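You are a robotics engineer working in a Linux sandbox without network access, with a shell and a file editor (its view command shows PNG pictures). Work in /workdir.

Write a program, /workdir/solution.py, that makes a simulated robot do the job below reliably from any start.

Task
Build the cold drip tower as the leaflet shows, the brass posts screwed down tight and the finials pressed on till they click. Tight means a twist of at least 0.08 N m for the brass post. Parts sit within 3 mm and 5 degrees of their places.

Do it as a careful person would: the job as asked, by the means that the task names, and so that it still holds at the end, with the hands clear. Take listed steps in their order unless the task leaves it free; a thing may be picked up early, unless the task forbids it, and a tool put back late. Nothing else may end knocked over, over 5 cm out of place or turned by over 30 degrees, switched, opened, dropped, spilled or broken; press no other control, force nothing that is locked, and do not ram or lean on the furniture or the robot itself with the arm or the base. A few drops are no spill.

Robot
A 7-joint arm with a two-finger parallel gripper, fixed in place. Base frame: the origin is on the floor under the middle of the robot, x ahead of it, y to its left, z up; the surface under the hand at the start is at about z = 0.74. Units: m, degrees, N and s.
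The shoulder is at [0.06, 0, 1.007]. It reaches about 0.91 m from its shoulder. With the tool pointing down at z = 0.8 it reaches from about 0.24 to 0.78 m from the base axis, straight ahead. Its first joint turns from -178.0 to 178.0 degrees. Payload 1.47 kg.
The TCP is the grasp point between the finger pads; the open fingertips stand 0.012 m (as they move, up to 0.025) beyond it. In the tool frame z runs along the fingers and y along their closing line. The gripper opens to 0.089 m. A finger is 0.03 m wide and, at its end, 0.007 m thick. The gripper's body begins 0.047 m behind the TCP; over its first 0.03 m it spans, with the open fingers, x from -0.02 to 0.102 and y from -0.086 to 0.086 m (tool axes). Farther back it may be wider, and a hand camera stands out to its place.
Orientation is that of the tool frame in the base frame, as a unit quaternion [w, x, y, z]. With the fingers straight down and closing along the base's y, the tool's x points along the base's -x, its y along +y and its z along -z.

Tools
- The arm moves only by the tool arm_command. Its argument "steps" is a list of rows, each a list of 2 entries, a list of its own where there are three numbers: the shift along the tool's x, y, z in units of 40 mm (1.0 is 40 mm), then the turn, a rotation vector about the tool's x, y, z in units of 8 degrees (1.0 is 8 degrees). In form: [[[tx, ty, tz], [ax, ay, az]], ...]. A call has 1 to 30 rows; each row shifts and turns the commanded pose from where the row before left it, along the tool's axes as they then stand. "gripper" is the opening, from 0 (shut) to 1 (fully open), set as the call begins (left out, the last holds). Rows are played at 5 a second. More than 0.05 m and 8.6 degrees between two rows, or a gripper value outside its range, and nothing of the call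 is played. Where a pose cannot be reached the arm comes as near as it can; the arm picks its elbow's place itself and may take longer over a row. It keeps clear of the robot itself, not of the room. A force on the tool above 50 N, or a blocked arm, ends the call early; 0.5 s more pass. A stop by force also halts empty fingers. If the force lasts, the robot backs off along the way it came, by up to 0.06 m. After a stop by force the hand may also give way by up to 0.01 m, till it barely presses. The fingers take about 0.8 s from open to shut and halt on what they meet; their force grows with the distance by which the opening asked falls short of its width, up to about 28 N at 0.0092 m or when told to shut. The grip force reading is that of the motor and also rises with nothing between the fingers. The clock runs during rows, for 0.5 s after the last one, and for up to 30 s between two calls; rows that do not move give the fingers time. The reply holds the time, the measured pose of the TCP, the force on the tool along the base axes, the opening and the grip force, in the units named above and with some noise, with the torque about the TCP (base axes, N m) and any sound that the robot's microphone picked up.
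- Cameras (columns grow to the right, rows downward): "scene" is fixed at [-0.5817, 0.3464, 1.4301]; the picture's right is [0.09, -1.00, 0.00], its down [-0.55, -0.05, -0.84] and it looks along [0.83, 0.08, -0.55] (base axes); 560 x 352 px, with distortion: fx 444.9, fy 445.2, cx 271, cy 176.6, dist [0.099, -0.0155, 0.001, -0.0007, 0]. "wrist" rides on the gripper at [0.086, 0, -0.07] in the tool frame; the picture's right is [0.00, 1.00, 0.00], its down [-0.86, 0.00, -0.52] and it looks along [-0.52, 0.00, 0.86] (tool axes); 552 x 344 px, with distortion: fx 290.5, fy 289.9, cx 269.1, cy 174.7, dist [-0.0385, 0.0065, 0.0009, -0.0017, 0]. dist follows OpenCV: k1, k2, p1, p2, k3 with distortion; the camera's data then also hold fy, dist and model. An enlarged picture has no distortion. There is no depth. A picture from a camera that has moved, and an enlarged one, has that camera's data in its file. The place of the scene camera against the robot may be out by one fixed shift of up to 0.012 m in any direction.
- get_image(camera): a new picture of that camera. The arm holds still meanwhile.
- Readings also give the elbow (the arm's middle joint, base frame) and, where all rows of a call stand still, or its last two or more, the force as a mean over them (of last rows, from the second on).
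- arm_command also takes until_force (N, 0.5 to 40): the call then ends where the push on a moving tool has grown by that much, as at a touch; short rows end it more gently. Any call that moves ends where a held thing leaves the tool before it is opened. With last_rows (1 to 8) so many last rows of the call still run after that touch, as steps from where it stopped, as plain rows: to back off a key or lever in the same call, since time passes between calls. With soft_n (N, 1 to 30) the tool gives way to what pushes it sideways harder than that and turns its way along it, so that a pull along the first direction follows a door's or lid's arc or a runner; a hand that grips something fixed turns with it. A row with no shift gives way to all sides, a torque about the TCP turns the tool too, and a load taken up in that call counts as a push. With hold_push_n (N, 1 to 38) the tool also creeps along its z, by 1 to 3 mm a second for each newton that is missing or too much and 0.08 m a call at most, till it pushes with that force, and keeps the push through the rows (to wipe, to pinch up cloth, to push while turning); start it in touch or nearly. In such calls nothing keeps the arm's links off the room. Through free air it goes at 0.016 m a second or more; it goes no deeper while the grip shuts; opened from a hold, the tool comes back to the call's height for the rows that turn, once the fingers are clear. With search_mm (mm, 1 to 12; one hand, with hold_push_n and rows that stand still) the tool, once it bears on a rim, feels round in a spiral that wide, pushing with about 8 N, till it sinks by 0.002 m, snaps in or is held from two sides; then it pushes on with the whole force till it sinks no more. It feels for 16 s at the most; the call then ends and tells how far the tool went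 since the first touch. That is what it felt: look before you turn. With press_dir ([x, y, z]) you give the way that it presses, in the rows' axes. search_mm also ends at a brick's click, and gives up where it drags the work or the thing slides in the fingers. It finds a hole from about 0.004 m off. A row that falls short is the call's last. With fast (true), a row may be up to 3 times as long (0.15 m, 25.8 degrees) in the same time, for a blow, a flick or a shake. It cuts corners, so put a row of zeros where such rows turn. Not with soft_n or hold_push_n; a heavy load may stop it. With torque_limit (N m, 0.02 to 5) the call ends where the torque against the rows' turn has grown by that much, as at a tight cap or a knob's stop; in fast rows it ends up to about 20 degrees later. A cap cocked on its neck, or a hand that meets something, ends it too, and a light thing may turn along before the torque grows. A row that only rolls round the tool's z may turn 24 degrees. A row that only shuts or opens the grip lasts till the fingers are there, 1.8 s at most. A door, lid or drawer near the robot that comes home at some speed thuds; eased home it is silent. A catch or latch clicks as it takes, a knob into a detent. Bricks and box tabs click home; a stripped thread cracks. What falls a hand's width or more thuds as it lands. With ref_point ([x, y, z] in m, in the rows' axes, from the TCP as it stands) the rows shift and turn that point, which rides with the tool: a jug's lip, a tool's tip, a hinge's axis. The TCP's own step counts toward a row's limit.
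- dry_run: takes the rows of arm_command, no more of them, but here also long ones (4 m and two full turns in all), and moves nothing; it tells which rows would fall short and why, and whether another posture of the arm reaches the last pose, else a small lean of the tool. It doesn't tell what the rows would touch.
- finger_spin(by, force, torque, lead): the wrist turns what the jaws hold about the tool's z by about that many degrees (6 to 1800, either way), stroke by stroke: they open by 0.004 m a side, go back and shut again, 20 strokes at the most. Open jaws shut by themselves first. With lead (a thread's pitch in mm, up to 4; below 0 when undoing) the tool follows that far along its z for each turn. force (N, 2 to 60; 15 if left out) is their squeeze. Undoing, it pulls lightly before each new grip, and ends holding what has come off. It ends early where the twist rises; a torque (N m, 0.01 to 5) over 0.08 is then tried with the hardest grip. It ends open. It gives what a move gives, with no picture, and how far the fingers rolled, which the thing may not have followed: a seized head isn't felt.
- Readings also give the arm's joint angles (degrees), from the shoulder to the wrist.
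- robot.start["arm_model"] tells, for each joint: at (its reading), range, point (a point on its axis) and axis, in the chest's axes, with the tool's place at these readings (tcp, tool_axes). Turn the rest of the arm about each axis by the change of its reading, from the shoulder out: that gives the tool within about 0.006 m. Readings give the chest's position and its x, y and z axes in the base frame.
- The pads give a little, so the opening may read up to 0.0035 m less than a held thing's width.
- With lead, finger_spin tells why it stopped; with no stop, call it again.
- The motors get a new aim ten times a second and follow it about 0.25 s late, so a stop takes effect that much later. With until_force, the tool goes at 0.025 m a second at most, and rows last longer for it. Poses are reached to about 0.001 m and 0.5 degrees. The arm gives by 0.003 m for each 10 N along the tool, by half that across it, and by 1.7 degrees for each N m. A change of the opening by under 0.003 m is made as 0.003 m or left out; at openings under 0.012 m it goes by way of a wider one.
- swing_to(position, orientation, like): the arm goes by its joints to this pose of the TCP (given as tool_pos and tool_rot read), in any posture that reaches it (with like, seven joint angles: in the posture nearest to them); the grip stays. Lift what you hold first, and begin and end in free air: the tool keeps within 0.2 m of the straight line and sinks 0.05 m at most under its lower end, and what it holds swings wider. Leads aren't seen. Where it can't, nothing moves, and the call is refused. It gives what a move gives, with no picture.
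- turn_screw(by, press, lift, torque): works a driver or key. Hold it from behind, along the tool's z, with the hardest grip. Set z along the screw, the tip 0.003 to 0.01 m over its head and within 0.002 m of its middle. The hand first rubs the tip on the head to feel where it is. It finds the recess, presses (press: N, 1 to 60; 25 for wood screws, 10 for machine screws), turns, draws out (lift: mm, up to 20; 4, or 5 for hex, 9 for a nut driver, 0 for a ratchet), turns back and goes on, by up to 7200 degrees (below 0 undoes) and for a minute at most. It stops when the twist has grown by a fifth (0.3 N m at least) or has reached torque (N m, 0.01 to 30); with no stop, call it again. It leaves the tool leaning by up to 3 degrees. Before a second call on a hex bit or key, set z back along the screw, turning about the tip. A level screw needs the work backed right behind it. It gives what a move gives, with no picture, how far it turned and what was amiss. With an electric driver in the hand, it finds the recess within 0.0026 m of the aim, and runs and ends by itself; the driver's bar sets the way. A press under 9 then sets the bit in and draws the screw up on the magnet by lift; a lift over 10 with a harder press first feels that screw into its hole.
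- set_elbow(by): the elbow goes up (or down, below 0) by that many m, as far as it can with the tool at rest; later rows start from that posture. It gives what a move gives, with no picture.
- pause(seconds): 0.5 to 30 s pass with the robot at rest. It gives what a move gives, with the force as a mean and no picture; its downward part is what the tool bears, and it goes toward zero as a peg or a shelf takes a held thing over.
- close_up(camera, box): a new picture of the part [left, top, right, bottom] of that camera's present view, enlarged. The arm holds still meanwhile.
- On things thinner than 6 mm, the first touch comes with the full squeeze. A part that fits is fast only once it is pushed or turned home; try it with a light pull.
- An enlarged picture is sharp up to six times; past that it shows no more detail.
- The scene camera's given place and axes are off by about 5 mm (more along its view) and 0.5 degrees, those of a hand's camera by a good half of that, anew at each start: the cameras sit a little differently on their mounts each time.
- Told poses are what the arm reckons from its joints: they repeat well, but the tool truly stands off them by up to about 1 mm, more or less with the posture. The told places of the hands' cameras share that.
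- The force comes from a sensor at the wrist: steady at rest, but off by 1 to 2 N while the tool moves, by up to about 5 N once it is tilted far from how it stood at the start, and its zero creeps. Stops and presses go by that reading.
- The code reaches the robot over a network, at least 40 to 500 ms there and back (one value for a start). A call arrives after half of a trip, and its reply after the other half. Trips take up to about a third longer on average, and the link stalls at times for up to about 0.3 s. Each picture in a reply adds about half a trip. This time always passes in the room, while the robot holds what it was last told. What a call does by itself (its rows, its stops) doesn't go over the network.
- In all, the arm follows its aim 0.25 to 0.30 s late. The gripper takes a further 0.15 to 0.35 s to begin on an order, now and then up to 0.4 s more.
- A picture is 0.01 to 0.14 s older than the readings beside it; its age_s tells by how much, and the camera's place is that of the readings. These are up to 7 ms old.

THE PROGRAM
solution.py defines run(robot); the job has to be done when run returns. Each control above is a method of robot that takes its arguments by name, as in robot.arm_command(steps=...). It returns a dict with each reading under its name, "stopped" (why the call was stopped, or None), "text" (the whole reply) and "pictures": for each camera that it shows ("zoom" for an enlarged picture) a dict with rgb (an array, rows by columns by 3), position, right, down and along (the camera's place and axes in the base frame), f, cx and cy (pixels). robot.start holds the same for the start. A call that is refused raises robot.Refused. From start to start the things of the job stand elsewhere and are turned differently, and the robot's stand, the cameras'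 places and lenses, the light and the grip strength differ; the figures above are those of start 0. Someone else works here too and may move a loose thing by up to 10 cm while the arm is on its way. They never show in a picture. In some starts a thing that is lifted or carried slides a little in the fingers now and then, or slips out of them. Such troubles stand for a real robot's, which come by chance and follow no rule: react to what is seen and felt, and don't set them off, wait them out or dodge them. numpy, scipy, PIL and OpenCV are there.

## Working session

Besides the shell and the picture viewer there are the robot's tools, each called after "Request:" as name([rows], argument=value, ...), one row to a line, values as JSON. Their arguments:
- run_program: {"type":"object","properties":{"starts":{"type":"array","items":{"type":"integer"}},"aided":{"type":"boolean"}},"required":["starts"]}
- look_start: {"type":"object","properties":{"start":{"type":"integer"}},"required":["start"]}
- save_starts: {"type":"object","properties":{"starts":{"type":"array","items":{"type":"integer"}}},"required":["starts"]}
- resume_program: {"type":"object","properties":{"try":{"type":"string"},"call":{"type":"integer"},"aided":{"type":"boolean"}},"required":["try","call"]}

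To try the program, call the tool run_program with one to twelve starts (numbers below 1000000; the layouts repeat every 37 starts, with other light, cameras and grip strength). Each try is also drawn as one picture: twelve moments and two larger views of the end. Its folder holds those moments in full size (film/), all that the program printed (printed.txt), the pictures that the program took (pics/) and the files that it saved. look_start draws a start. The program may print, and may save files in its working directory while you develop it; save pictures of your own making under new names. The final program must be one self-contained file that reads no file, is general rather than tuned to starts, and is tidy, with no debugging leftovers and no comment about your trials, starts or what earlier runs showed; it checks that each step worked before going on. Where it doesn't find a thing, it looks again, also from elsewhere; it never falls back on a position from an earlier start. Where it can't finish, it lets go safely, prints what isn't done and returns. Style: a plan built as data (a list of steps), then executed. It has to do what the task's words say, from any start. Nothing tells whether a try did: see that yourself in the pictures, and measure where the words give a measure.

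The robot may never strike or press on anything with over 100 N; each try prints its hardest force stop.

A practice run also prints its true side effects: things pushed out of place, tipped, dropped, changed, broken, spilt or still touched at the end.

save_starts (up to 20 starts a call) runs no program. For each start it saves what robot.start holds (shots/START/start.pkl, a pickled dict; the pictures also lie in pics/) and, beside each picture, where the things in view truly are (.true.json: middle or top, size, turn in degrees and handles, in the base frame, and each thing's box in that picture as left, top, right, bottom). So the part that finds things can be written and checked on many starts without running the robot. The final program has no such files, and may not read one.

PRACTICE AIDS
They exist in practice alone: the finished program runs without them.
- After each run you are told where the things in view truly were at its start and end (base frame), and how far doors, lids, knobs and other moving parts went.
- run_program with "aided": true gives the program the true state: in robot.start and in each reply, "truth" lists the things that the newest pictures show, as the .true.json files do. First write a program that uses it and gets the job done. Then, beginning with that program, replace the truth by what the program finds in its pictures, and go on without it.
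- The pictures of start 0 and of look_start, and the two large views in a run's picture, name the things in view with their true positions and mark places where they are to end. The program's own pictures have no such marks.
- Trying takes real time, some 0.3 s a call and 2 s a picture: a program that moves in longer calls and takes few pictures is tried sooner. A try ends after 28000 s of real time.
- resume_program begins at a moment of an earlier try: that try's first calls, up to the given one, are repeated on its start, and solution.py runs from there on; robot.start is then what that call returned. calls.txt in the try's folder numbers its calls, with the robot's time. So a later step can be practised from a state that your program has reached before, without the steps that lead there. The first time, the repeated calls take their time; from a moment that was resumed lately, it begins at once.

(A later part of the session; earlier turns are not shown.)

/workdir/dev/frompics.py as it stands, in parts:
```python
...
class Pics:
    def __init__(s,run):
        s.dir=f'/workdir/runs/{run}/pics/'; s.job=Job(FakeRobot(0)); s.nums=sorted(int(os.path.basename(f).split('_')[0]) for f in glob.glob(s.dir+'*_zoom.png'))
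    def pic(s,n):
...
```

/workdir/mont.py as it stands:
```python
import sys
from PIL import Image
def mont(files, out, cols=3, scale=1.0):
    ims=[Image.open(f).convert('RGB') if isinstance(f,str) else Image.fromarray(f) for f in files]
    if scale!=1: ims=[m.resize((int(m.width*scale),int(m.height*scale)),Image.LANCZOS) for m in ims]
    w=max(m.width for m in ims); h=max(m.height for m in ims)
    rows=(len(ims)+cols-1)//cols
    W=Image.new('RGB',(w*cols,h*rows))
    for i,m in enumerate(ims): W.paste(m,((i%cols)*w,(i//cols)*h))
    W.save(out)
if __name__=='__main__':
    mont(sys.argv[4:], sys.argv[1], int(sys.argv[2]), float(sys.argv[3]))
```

Request:
run_program(starts=[128,402,431,467,509,548])

```text
start 128: the program ran to its end; ended at 1780 s after 669 calls; force stops 0; side effects: none; picture: runs/051_start128/film.png
truly, at the start (base frame, m): black post middle [0.275, 0.582, 0.816], turned -38.0 degrees; black post middle [0.33, 0.539, 0.816], turned -38.0 degrees; black post middle [0.385, 0.496, 0.816], turned -38.0 degrees; walnut yoke middle [0.679, 0.204, 0.746], turned -115.0 degrees; maple yoke middle [0.828, 0.069, 0.746], turned 31.0 degrees; amber flask middle [0.611, -0.004, 0.776], turned -173.0 degrees; brew cylinder middle [0.423, 0.074, 0.774], turned -79.0 degrees; steel sieve middle [0.606, -0.12, 0.761], turned 140.0 degrees; china spreader middle [0.45, -0.014, 0.748], turned -57.0 degrees; drip valve middle [0.314, 0.177, 0.764], turned 140.0 degrees; water cylinder middle [0.121, 0.365, 0.774], turned 67.0 degrees; walnut lid middle [0.103, 0.562, 0.754], turned -108.0 degrees; brass post middle [0.235, 0.531, 0.807], turned -38.0 degrees; brass finial middle [0.372, 0.61, 0.75], turned -58.0 degrees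; brass post middle [0.29, 0.488, 0.807], turned -38.0 degrees; brass finial middle [0.277, 0.22, 0.75], turned -167.0 degrees
truly, at the end (base frame, m): black post middle [0.504, 0.305, 0.928], turned -73.0 degrees; black post middle [0.4, 0.278, 0.928], turned -63.0 degrees; black post middle [0.475, 0.202, 0.928], turned -65.0 degrees; walnut yoke middle [0.471, 0.273, 0.858], turned -45.0 degrees; maple yoke middle [0.463, 0.246, 0.975], turned -166.0 degrees; amber flask middle [0.46, 0.262, 0.8], turned -122.0 degrees; brew cylinder middle [0.46, 0.262, 0.884], turned -57.0 degrees; steel sieve middle [0.461, 0.262, 0.906], turned -165.0 degrees; china spreader middle [0.46, 0.262, 0.928], turned -21.0 degrees; drip valve middle [0.46, 0.262, 0.976], turned 134.0 degrees; water cylinder middle [0.46, 0.262, 1.024], turned 22.0 degrees; walnut lid middle [0.459, 0.263, 1.066], turned -155.0 degrees; brass post middle [0.504, 0.305, 0.82], turned -70.0 degrees; brass finial middle [0.504, 0.305, 0.996], turned 140.0 degrees; brass post middle [0.475, 0.202, 0.82], turned -69.0 degrees; brass finial middle [0.4, 0.278, 0.996], turned 100.0 degrees
Trying to put the brass post at corner 3: the brass post slid through the fingers.
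Trying to put the sieve: the sieve slipped out of the fingers.
Trying to put the maple yoke: the fingers didn't close on the maple yoke as meant.
Trying to put the maple yoke: there was no room to take the maple yoke to its place.
The tower is built.

start 402: the program ran to its end; ended at 1398 s after 568 calls; force stops 0; side effects: none; picture: runs/051_start402/film.png
truly, at the start (base frame, m): black post middle [0.681, 0.278, 0.816], turned -93.0 degrees; black post middle [0.677, 0.208, 0.816], turned -93.0 degrees; black post middle [0.673, 0.138, 0.816], turned -93.0 degrees; walnut yoke middle [0.625, -0.316, 0.746], turned -87.0 degrees; maple yoke middle [0.738, -0.492, 0.746], turned -119.0 degrees; amber flask middle [0.389, -0.048, 0.776], turned -4.0 degrees; brew cylinder middle [0.508, -0.298, 0.774], turned 143.0 degrees; steel sieve middle [0.427, -0.463, 0.761], turned 168.0 degrees; china spreader middle [0.406, -0.28, 0.748], turned -77.0 degrees; drip valve middle [0.436, -0.213, 0.764], turned 90.0 degrees; water cylinder middle [0.458, 0.427, 0.774], turned -58.0 degrees; walnut lid middle [0.454, 0.212, 0.754], turned 31.0 degrees; brass post middle [0.616, 0.282, 0.807], turned -93.0 degrees; brass finial middle [0.75, 0.079, 0.75], turned -136.0 degrees; brass post middle [0.612, 0.212, 0.807], turned -93.0 degrees; brass finial middle [0.709, 0.37, 0.75], turned 121.0 degrees
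truly, at the end (base frame, m): black post middle [0.622, -0.09, 0.928], turned 38.0 degrees; black post middle [0.529, -0.144, 0.928], turned -134.0 degrees; black post middle [0.529, -0.036, 0.928], turned -104.0 degrees; walnut yoke middle [0.576, -0.09, 0.858], turned -90.0 degrees; maple yoke middle [0.552, -0.076, 0.975], turned 30.0 degrees; amber flask middle [0.559, -0.09, 0.8], turned 2.0 degrees; brew cylinder middle [0.56, -0.09, 0.884], turned 171.0 degrees; steel sieve middle [0.56, -0.09, 0.906], turned -153.0 degrees; china spreader middle [0.56, -0.091, 0.928], turned -27.0 degrees; drip valve middle [0.56, -0.09, 0.976], turned 101.0 degrees; water cylinder middle [0.56, -0.089, 1.024], turned -113.0 degrees; walnut lid middle [0.56, -0.089, 1.066], turned -2.0 degrees; brass post middle [0.529, -0.144, 0.82], turned -138.0 degrees; brass finial middle [0.529, -0.036, 0.996], turned 44.0 degrees; brass post middle [0.529, -0.036, 0.82], turned -110.0 degrees; brass finial middle [0.622, -0.09, 0.996], turned 115.0 degrees
The tower is built.

start 431: the program ran to its end; ended at 1586 s after 642 calls; force stops 0; side effects: none; picture: runs/051_start431/film.png
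truly, at the start (base frame, m): black post middle [0.276, 0.601, 0.816], turned -45.0 degrees; black post middle [0.325, 0.552, 0.816], turned -45.0 degrees; black post middle [0.375, 0.502, 0.816], turned -45.0 degrees; walnut yoke middle [0.657, 0.217, 0.746], turned 135.0 degrees; maple yoke middle [0.772, -0.105, 0.746], turned -160.0 degrees; amber flask middle [0.511, 0.087, 0.776], turned 131.0 degrees; brew cylinder middle [0.707, 0.064, 0.774], turned -166.0 degrees; steel sieve middle [0.57, -0.011, 0.761], turned 64.0 degrees; china spreader middle [0.404, 0.088, 0.748], turned 134.0 degrees; drip valve middle [0.443, 0.455, 0.764], turned 16.0 degrees; water cylinder middle [0.346, 0.165, 0.774], turned 89.0 degrees; walnut lid middle [0.101, 0.418, 0.754], turned 23.0 degrees; brass post middle [0.23, 0.555, 0.807], turned -45.0 degrees; brass finial middle [0.109, 0.549, 0.75], turned -161.0 degrees; brass post middle [0.279, 0.506, 0.807], turned -45.0 degrees; brass finial middle [0.399, 0.59, 0.75], turned 116.0 degrees
truly, at the end (base frame, m): black post middle [0.4, 0.278, 0.928], turned -77.0 degrees; black post middle [0.476, 0.202, 0.928], turned -88.0 degrees; black post middle [0.504, 0.305, 0.928], turned -62.0 degrees; walnut yoke middle [0.465, 0.246, 0.858], turned -165.0 degrees; maple yoke middle [0.464, 0.246, 0.975], turned -165.0 degrees; amber flask middle [0.46, 0.262, 0.8], turned 162.0 degrees; brew cylinder middle [0.46, 0.262, 0.884], turned -139.0 degrees; steel sieve middle [0.46, 0.261, 0.906], turned 99.0 degrees; china spreader middle [0.459, 0.261, 0.928], turned 170.0 degrees; drip valve middle [0.46, 0.261, 0.976], turned -8.0 degrees; water cylinder middle [0.46, 0.262, 1.024], turned 112.0 degrees; walnut lid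 middle [0.461, 0.262, 1.066], turned -30.0 degrees; brass post middle [0.476, 0.202, 0.82], turned -87.0 degrees; brass finial middle [0.504, 0.305, 0.996], turned 135.0 degrees; brass post middle [0.4, 0.278, 0.82], turned -67.0 degrees; brass finial middle [0.476, 0.202, 0.996], turned -70.0 degrees
Trying to put the finial at corner 2: the finial didn't go home.
Trying to put the finial at corner 2: the finial didn't go home.
Trying to put the water cylinder: the fingers met something on their way.
The tower is built.

start 467: the program ran to its end; ended at 1511 s after 568 calls; force stops 0; side effects: none; picture: runs/051_start467/film.png
truly, at the start (base frame, m): black post middle [0.546, 0.399, 0.816], turned -79.0 degrees; black post middle [0.559, 0.33, 0.816], turned -79.0 degrees; black post middle [0.572, 0.261, 0.816], turned -79.0 degrees; walnut yoke middle [0.539, -0.155, 0.746], turned -88.0 degrees; maple yoke middle [0.525, -0.336, 0.746], turned -8.0 degrees; amber flask middle [0.267, 0.143, 0.776], turned -149.0 degrees; brew cylinder middle [0.392, -0.19, 0.774], turned -1.0 degrees; steel sieve middle [0.245, -0.197, 0.761], turned 36.0 degrees; china spreader middle [0.301, -0.118, 0.748], turned -90.0 degrees; drip valve middle [0.354, 0.498, 0.764], turned 132.0 degrees; water cylinder middle [0.325, 0.332, 0.774], turned -161.0 degrees; walnut lid middle [0.215, 0.332, 0.754], turned -147.0 degrees; brass post middle [0.483, 0.387, 0.807], turned -79.0 degrees; brass finial middle [0.522, 0.518, 0.75], turned -160.0 degrees; brass post middle [0.496, 0.318, 0.807], turned -79.0 degrees; brass finial middle [0.416, 0.501, 0.75], turned -38.0 degrees
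truly, at the end (base frame, m): black post middle [0.379, 0.114, 0.928], turned -100.0 degrees; black post middle [0.472, 0.06, 0.928], turned -100.0 degrees; black post middle [0.379, 0.007, 0.928], turned -109.0 degrees; walnut yoke middle [0.402, 0.074, 0.858], turned 30.0 degrees; maple yoke middle [0.402, 0.074, 0.975], turned 30.0 degrees; amber flask middle [0.41, 0.061, 0.8], turned -172.0 degrees; brew cylinder middle [0.41, 0.06, 0.884], turned 41.0 degrees; steel sieve middle [0.41, 0.06, 0.906], turned 97.0 degrees; china spreader middle [0.41, 0.059, 0.928], turned -59.0 degrees; drip valve middle [0.409, 0.06, 0.976], turned 94.0 degrees; water cylinder middle [0.409, 0.06, 1.024], turned 163.0 degrees; walnut lid middle [0.409, 0.06, 1.066], turned 154.0 degrees; brass post middle [0.472, 0.06, 0.82], turned -102.0 degrees; brass finial middle [0.379, 0.007, 0.996], turned -86.0 degrees; brass post middle [0.379, 0.007, 0.82], turned -97.0 degrees; brass finial middle [0.379, 0.114, 0.996], turned 135.0 degrees
The tower is built.

start 509: the program ran to its end; ended at 1407 s after 567 calls; force stops 0; side effects: none; picture: runs/051_start509/film.png
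truly, at the start (base frame, m): black post middle [0.57, 0.43, 0.816], turned -90.0 degrees; black post middle [0.57, 0.36, 0.816], turned -90.0 degrees; black post middle [0.57, 0.29, 0.816], turned -90.0 degrees; walnut yoke middle [0.628, -0.091, 0.746], turned 87.0 degrees; maple yoke middle [0.566, -0.333, 0.746], turned -107.0 degrees; amber flask middle [0.308, 0.151, 0.776], turned -89.0 degrees; brew cylinder middle [0.309, -0.255, 0.774], turned -10.0 degrees; steel sieve middle [0.354, -0.334, 0.761], turned 86.0 degrees; china spreader middle [0.522, -0.157, 0.748], turned -104.0 degrees; drip valve middle [0.294, -0.125, 0.764], turned -41.0 degrees; water cylinder middle [0.405, -0.099, 0.774], turned -121.0 degrees; walnut lid middle [0.322, 0.516, 0.754], turned 132.0 degrees; brass post middle [0.505, 0.43, 0.807], turned -90.0 degrees; brass finial middle [0.386, 0.387, 0.75], turned -137.0 degrees; brass post middle [0.505, 0.36, 0.807], turned -90.0 degrees; brass finial middle [0.514, 0.488, 0.75], turned 51.0 degrees
truly, at the end (base frame, m): black post middle [0.429, 0.007, 0.928], turned 128.0 degrees; black post middle [0.429, 0.114, 0.928], turned -109.0 degrees; black post middle [0.522, 0.06, 0.928], turned -109.0 degrees; walnut yoke middle [0.452, 0.046, 0.858], turned 150.0 degrees; maple yoke middle [0.453, 0.074, 0.975], turned 30.0 degrees; amber flask middle [0.46, 0.06, 0.8], turned -114.0 degrees; brew cylinder middle [0.46, 0.06, 0.884], turned 49.0 degrees; steel sieve middle [0.46, 0.06, 0.906], turned 147.0 degrees; china spreader middle [0.459, 0.059, 0.928], turned -70.0 degrees; drip valve middle [0.46, 0.06, 0.976], turned 8.0 degrees; water cylinder middle [0.461, 0.061, 1.024], turned -89.0 degrees; walnut lid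 middle [0.46, 0.061, 1.066], turned 82.0 degrees; brass post middle [0.429, 0.114, 0.82], turned -105.0 degrees; brass finial middle [0.429, 0.007, 0.996], turned -86.0 degrees; brass post middle [0.429, 0.006, 0.82], turned -126.0 degrees; brass finial middle [0.522, 0.06, 0.996], turned 55.0 degrees
The tower is built.

start 548: the program ran to its end; ended at 1450 s after 570 calls; force stops 0; side effects: none; picture: runs/051_start548/film.png
truly, at the start (base frame, m): black post middle [0.541, 0.411, 0.816], turned -80.0 degrees; black post middle [0.553, 0.342, 0.816], turned -80.0 degrees; black post middle [0.566, 0.273, 0.816], turned -80.0 degrees; walnut yoke middle [0.586, -0.185, 0.746], turned 117.0 degrees; maple yoke middle [0.465, -0.385, 0.746], turned -8.0 degrees; amber flask middle [0.321, 0.098, 0.776], turned 107.0 degrees; brew cylinder middle [0.393, -0.233, 0.774], turned -17.0 degrees; steel sieve middle [0.296, -0.205, 0.761], turned 165.0 degrees; china spreader middle [0.304, -0.309, 0.748], turned -46.0 degrees; drip valve middle [0.312, -0.108, 0.764], turned 138.0 degrees; water cylinder middle [0.296, 0.349, 0.774], turned 123.0 degrees; walnut lid middle [0.318, 0.526, 0.754], turned 36.0 degrees; brass post middle [0.477, 0.399, 0.807], turned -80.0 degrees; brass finial middle [0.36, 0.381, 0.75], turned -161.0 degrees; brass post middle [0.49, 0.331, 0.807], turned -80.0 degrees; brass finial middle [0.424, 0.481, 0.75], turned 136.0 degrees
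truly, at the end (base frame, m): black post middle [0.429, -0.044, 0.928], turned -127.0 degrees; black post middle [0.522, 0.01, 0.928], turned -108.0 degrees; black post middle [0.428, 0.064, 0.928], turned -100.0 degrees; walnut yoke middle [0.452, 0.023, 0.858], turned 30.0 degrees; maple yoke middle [0.452, 0.023, 0.975], turned 30.0 degrees; amber flask middle [0.46, 0.01, 0.8], turned 86.0 degrees; brew cylinder middle [0.46, 0.009, 0.884], turned 14.0 degrees; steel sieve middle [0.46, 0.01, 0.906], turned -153.0 degrees; china spreader middle [0.46, 0.01, 0.928], turned 5.0 degrees; drip valve middle [0.459, 0.01, 0.976], turned 179.0 degrees; water cylinder middle [0.46, 0.01, 1.024], turned 68.0 degrees; walnut lid middle [0.46, 0.01, 1.066], turned -33.0 degrees; brass post middle [0.429, -0.044, 0.82], turned -125.0 degrees; brass finial middle [0.522, 0.01, 0.996], turned 75.0 degrees; brass post middle [0.428, 0.063, 0.82], turned -107.0 degrees; brass finial middle [0.429, -0.044, 0.996], turned -84.0 degrees
The tower is built.
```

```bash
cd /workdir && grep -n "#" solution.py | grep -v "# -----" ; grep -n -i -E "\b(open\(|pickle|truth|trial run|start [0-9]|debug|todo|sleep)" solution.py; grep -n "print(" solution.py; grep -n -B2 -A14 "def in_touch" solution.py
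```

```text
307:    "headroom": Shape(Turned([(0, 0), (50, 0), (50, 130), (0, 130)])),  # kept free while a part may be on the tower
573:# How many there are of each kind, in the order of the search; its colour against the table's; how much that varies.
593:# A fallen cylinder shows its glass and its brass side by side.
644:    quarters = (0, 90) if thing.kind == "rack" else (0,)  # it is nearly square
1086:# A grip, in mm: where on the part the fingers close (along the frame's y), the width there, how far the
1087:# fingertips pass that place, how much wider they open, and what it costs to choose it.
1095:MAKESHIFT = 8  # a grip that costs this much only serves to get a part out of a corner
1116:EASY_REACH = 0.76  # farther from the robot's foot, few holds are left
1117:CEILING = TABLE + 0.4  # the tool needs to go no higher to clear all that stands on the table
1346:# Lengths in mm: the height of the part's foot in the finished tower, how far it slides over or into the part
1347:# that it goes onto, and how far it may still stand proud after the step.
1369:# Rings of views round the robot: radius, azimuths, slant, distance.
1372:# Views of the base that show how the camera sits on its mount: azimuth, slant, distance, shift to the side.
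1375:# Rounds of a search: the least agreement; whether things are taken to stand as usual, to lie, or to lean;
1376:# the leeway in their colour.
1431:    # ---- moving
1521:    # ---- looking
1670:    # ---- close looks
1730:    # ---- taking and leaving
1885:    # ---- the actions of the plan
1947:    # ---- carrying out the plan
1584:                print(f"Looking again: {trouble}.")
1599:            print(f"Looking again for: {', '.join(lacking)}.")
1943:            print(f"The finial at corner {step.corner + 1} may not be home: it bears the hardest push without a click.")
2003:                print(f"Trying to {describe(step)}: {trouble}.")
2026:        print(f"Can't begin: {trouble}.")
2029:    print(f"Not done: {'; '.join(left)}." if left else "The tower is built.")
1005-        return reply
1006-
1007:    def in_touch(self, tasks):
1008-        """Hands out the tasks of a long computation, and keeps the link to the robot from falling silent."""
1009-        for task in tasks:
1010-            if process_time() > self.last_call + 20:
1011-                self.call("pause", seconds=0.5)
1012-            yield task
1013-
1014-    @property
1015-    def tool(self):
1016-        pose = shift(self.reading["tool_pos"])
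1017-        pose[:3, :3] = Rotation.from_quat(self.reading["tool_rot"], scalar_first=True).as_matrix()
1018-        return pose
1019-
1020-    @property
1021-    def down(self):
```

```bash
cd /workdir && files=""; for r in runs/051_start*; do f=$(ls $r/pics/*_zoom.png | sort -V | tail -2 | head -1); files="$files $f"; cmp $r/solution.py solution.py; done; python3 mont.py /tmp/m.png 3 0.75 $files; L=$(ls runs/051_start431/pics/*_zoom.png | sort -V | tail -72); echo $L | tr ' ' '\n' | xargs -n1 basename | sed 's/_zoom.png//' | tr '\n' ' '; python3 mont.py /tmp/m2.png 8 0.33 $L; echo; for r in runs/049_start* runs/05[01]_start*; do echo "$r slips: $(grep -c -E 'slipped out' $r/printed.txt) slid: $(grep -c 'slid through' $r/printed.txt) other: $(grep Trying $r/printed.txt | grep -v -c -E 'slipped out|slid through')"; done
```

```text
437 438 444 449 458 459 465 477 481 491 492 494 495 503 504 513 514 515 516 517 520 521 522 523 524 527 528 529 530 531 536 544 552 553 558 569 573 579 580 585 596 601 610 611 617 621 628 629 630 631 632 635 636 637 638 639 643 644 645 646 647 651 659 660 665 669 678 679 685 689 692 695 
runs/049_start150 slips: 0 slid: 0 other: 0
runs/049_start165 slips: 3 slid: 0 other: 2
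runs/049_start182 slips: 0 slid: 0 other: 2
runs/049_start200 slips: 1 slid: 0 other: 0
runs/049_start211 slips: 2 slid: 1 other: 0
runs/049_start223 slips: 0 slid: 0 other: 1
runs/050_start231 slips: 0 slid: 0 other: 0
runs/050_start247 slips: 0 slid: 0 other: 2
runs/050_start262 slips: 3 slid: 1 other: 1
runs/050_start278 slips: 2 slid: 0 other: 1
runs/050_start303 slips: 0 slid: 0 other: 1
runs/050_start316 slips: 4 slid: 0 other: 1
runs/051_start128 slips: 1 slid: 1 other: 2
runs/051_start402 slips: 0 slid: 0 other: 0
runs/051_start431 slips: 0 slid: 0 other: 3
runs/051_start467 slips: 0 slid: 0 other: 0
runs/051_start509 slips: 0 slid: 0 other: 0
runs/051_start548 slips: 0 slid: 0 other: 0
```

View /tmp/m.png

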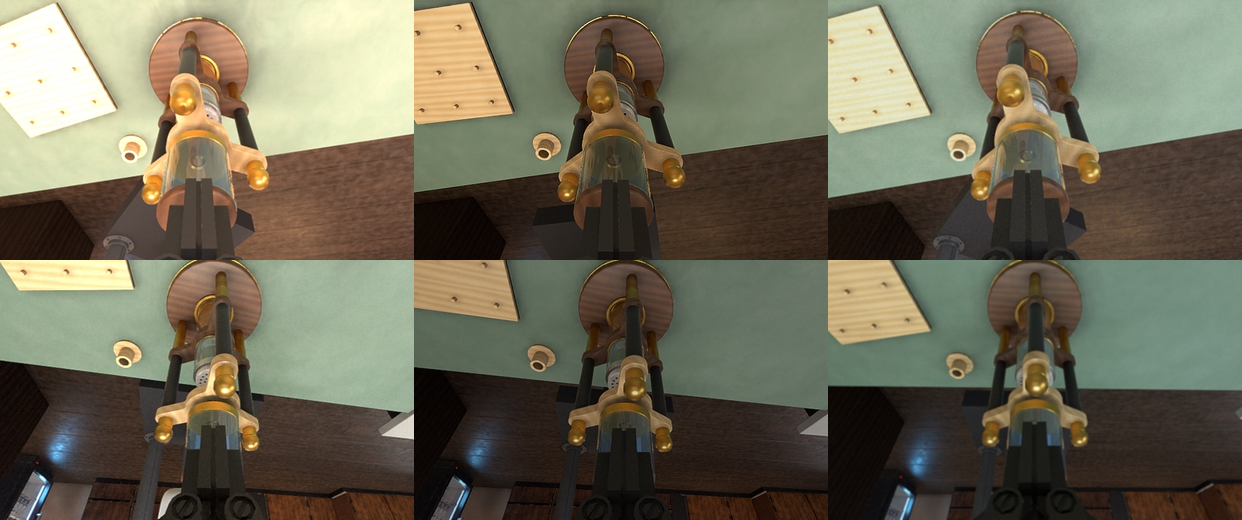

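View /tmp/m2.png

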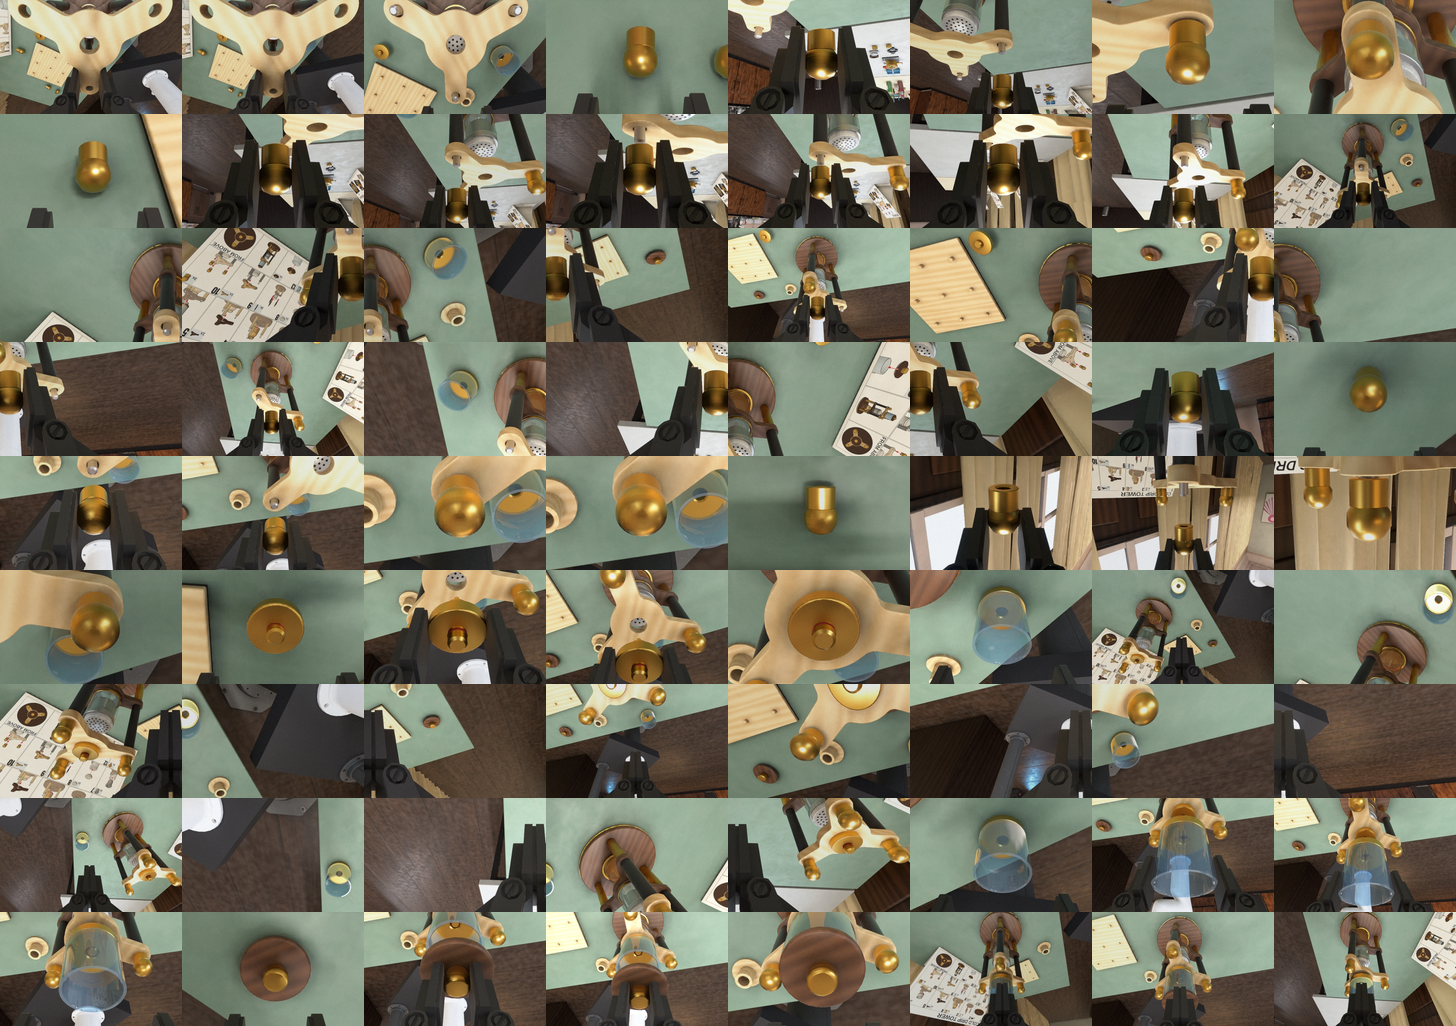

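```bash
cd /workdir && for n in 24 25 32; do for r in $(ls -d runs/*_start$n | head -1); do echo "== $r"; grep -E "^(Trying|Not done|Can't|The tower|Looking)" $r/printed.txt | cut -c1-160 | uniq -c | head -12; done; done; python3 -m py_compile solution.py && cmp solution.py runs/051_start548/solution.py && echo same
```

```text
== runs/027_start24
      1 Trying to put the brass post at corner 1: the brass post isn't seen in its place.
      1 Trying to put the brass post at corner 1: the brass post slipped out of the fingers.
      2 Trying to put the brass post at corner 1: the brass post isn't seen in its place.
      2 Trying to put the brass post at corner 3: the brass post needs another hold.
      2 Trying to put the black post at corner 1: the black post isn't seen in its place.
      1 Trying to put the black post at corner 3: the valve slipped out of the fingers.
      9 Trying to put the black post at corner 3: there was no room to take the black post to its place.
      1 Not done: put the black post at corner 3; put the maple yoke; put the finial at corner 1; press the finial at corner 1; put the finial at corner 2; press the fi
== runs/027_start25
     10 Trying to press the finial at corner 1: there is no room for the hand at the finial.
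      1 Not done: press the finial at corner 1; put the finial at corner 2; press the finial at corner 2; put the finial at corner 3; press the finial at corner 3; put 
== runs/035_start32
same
```

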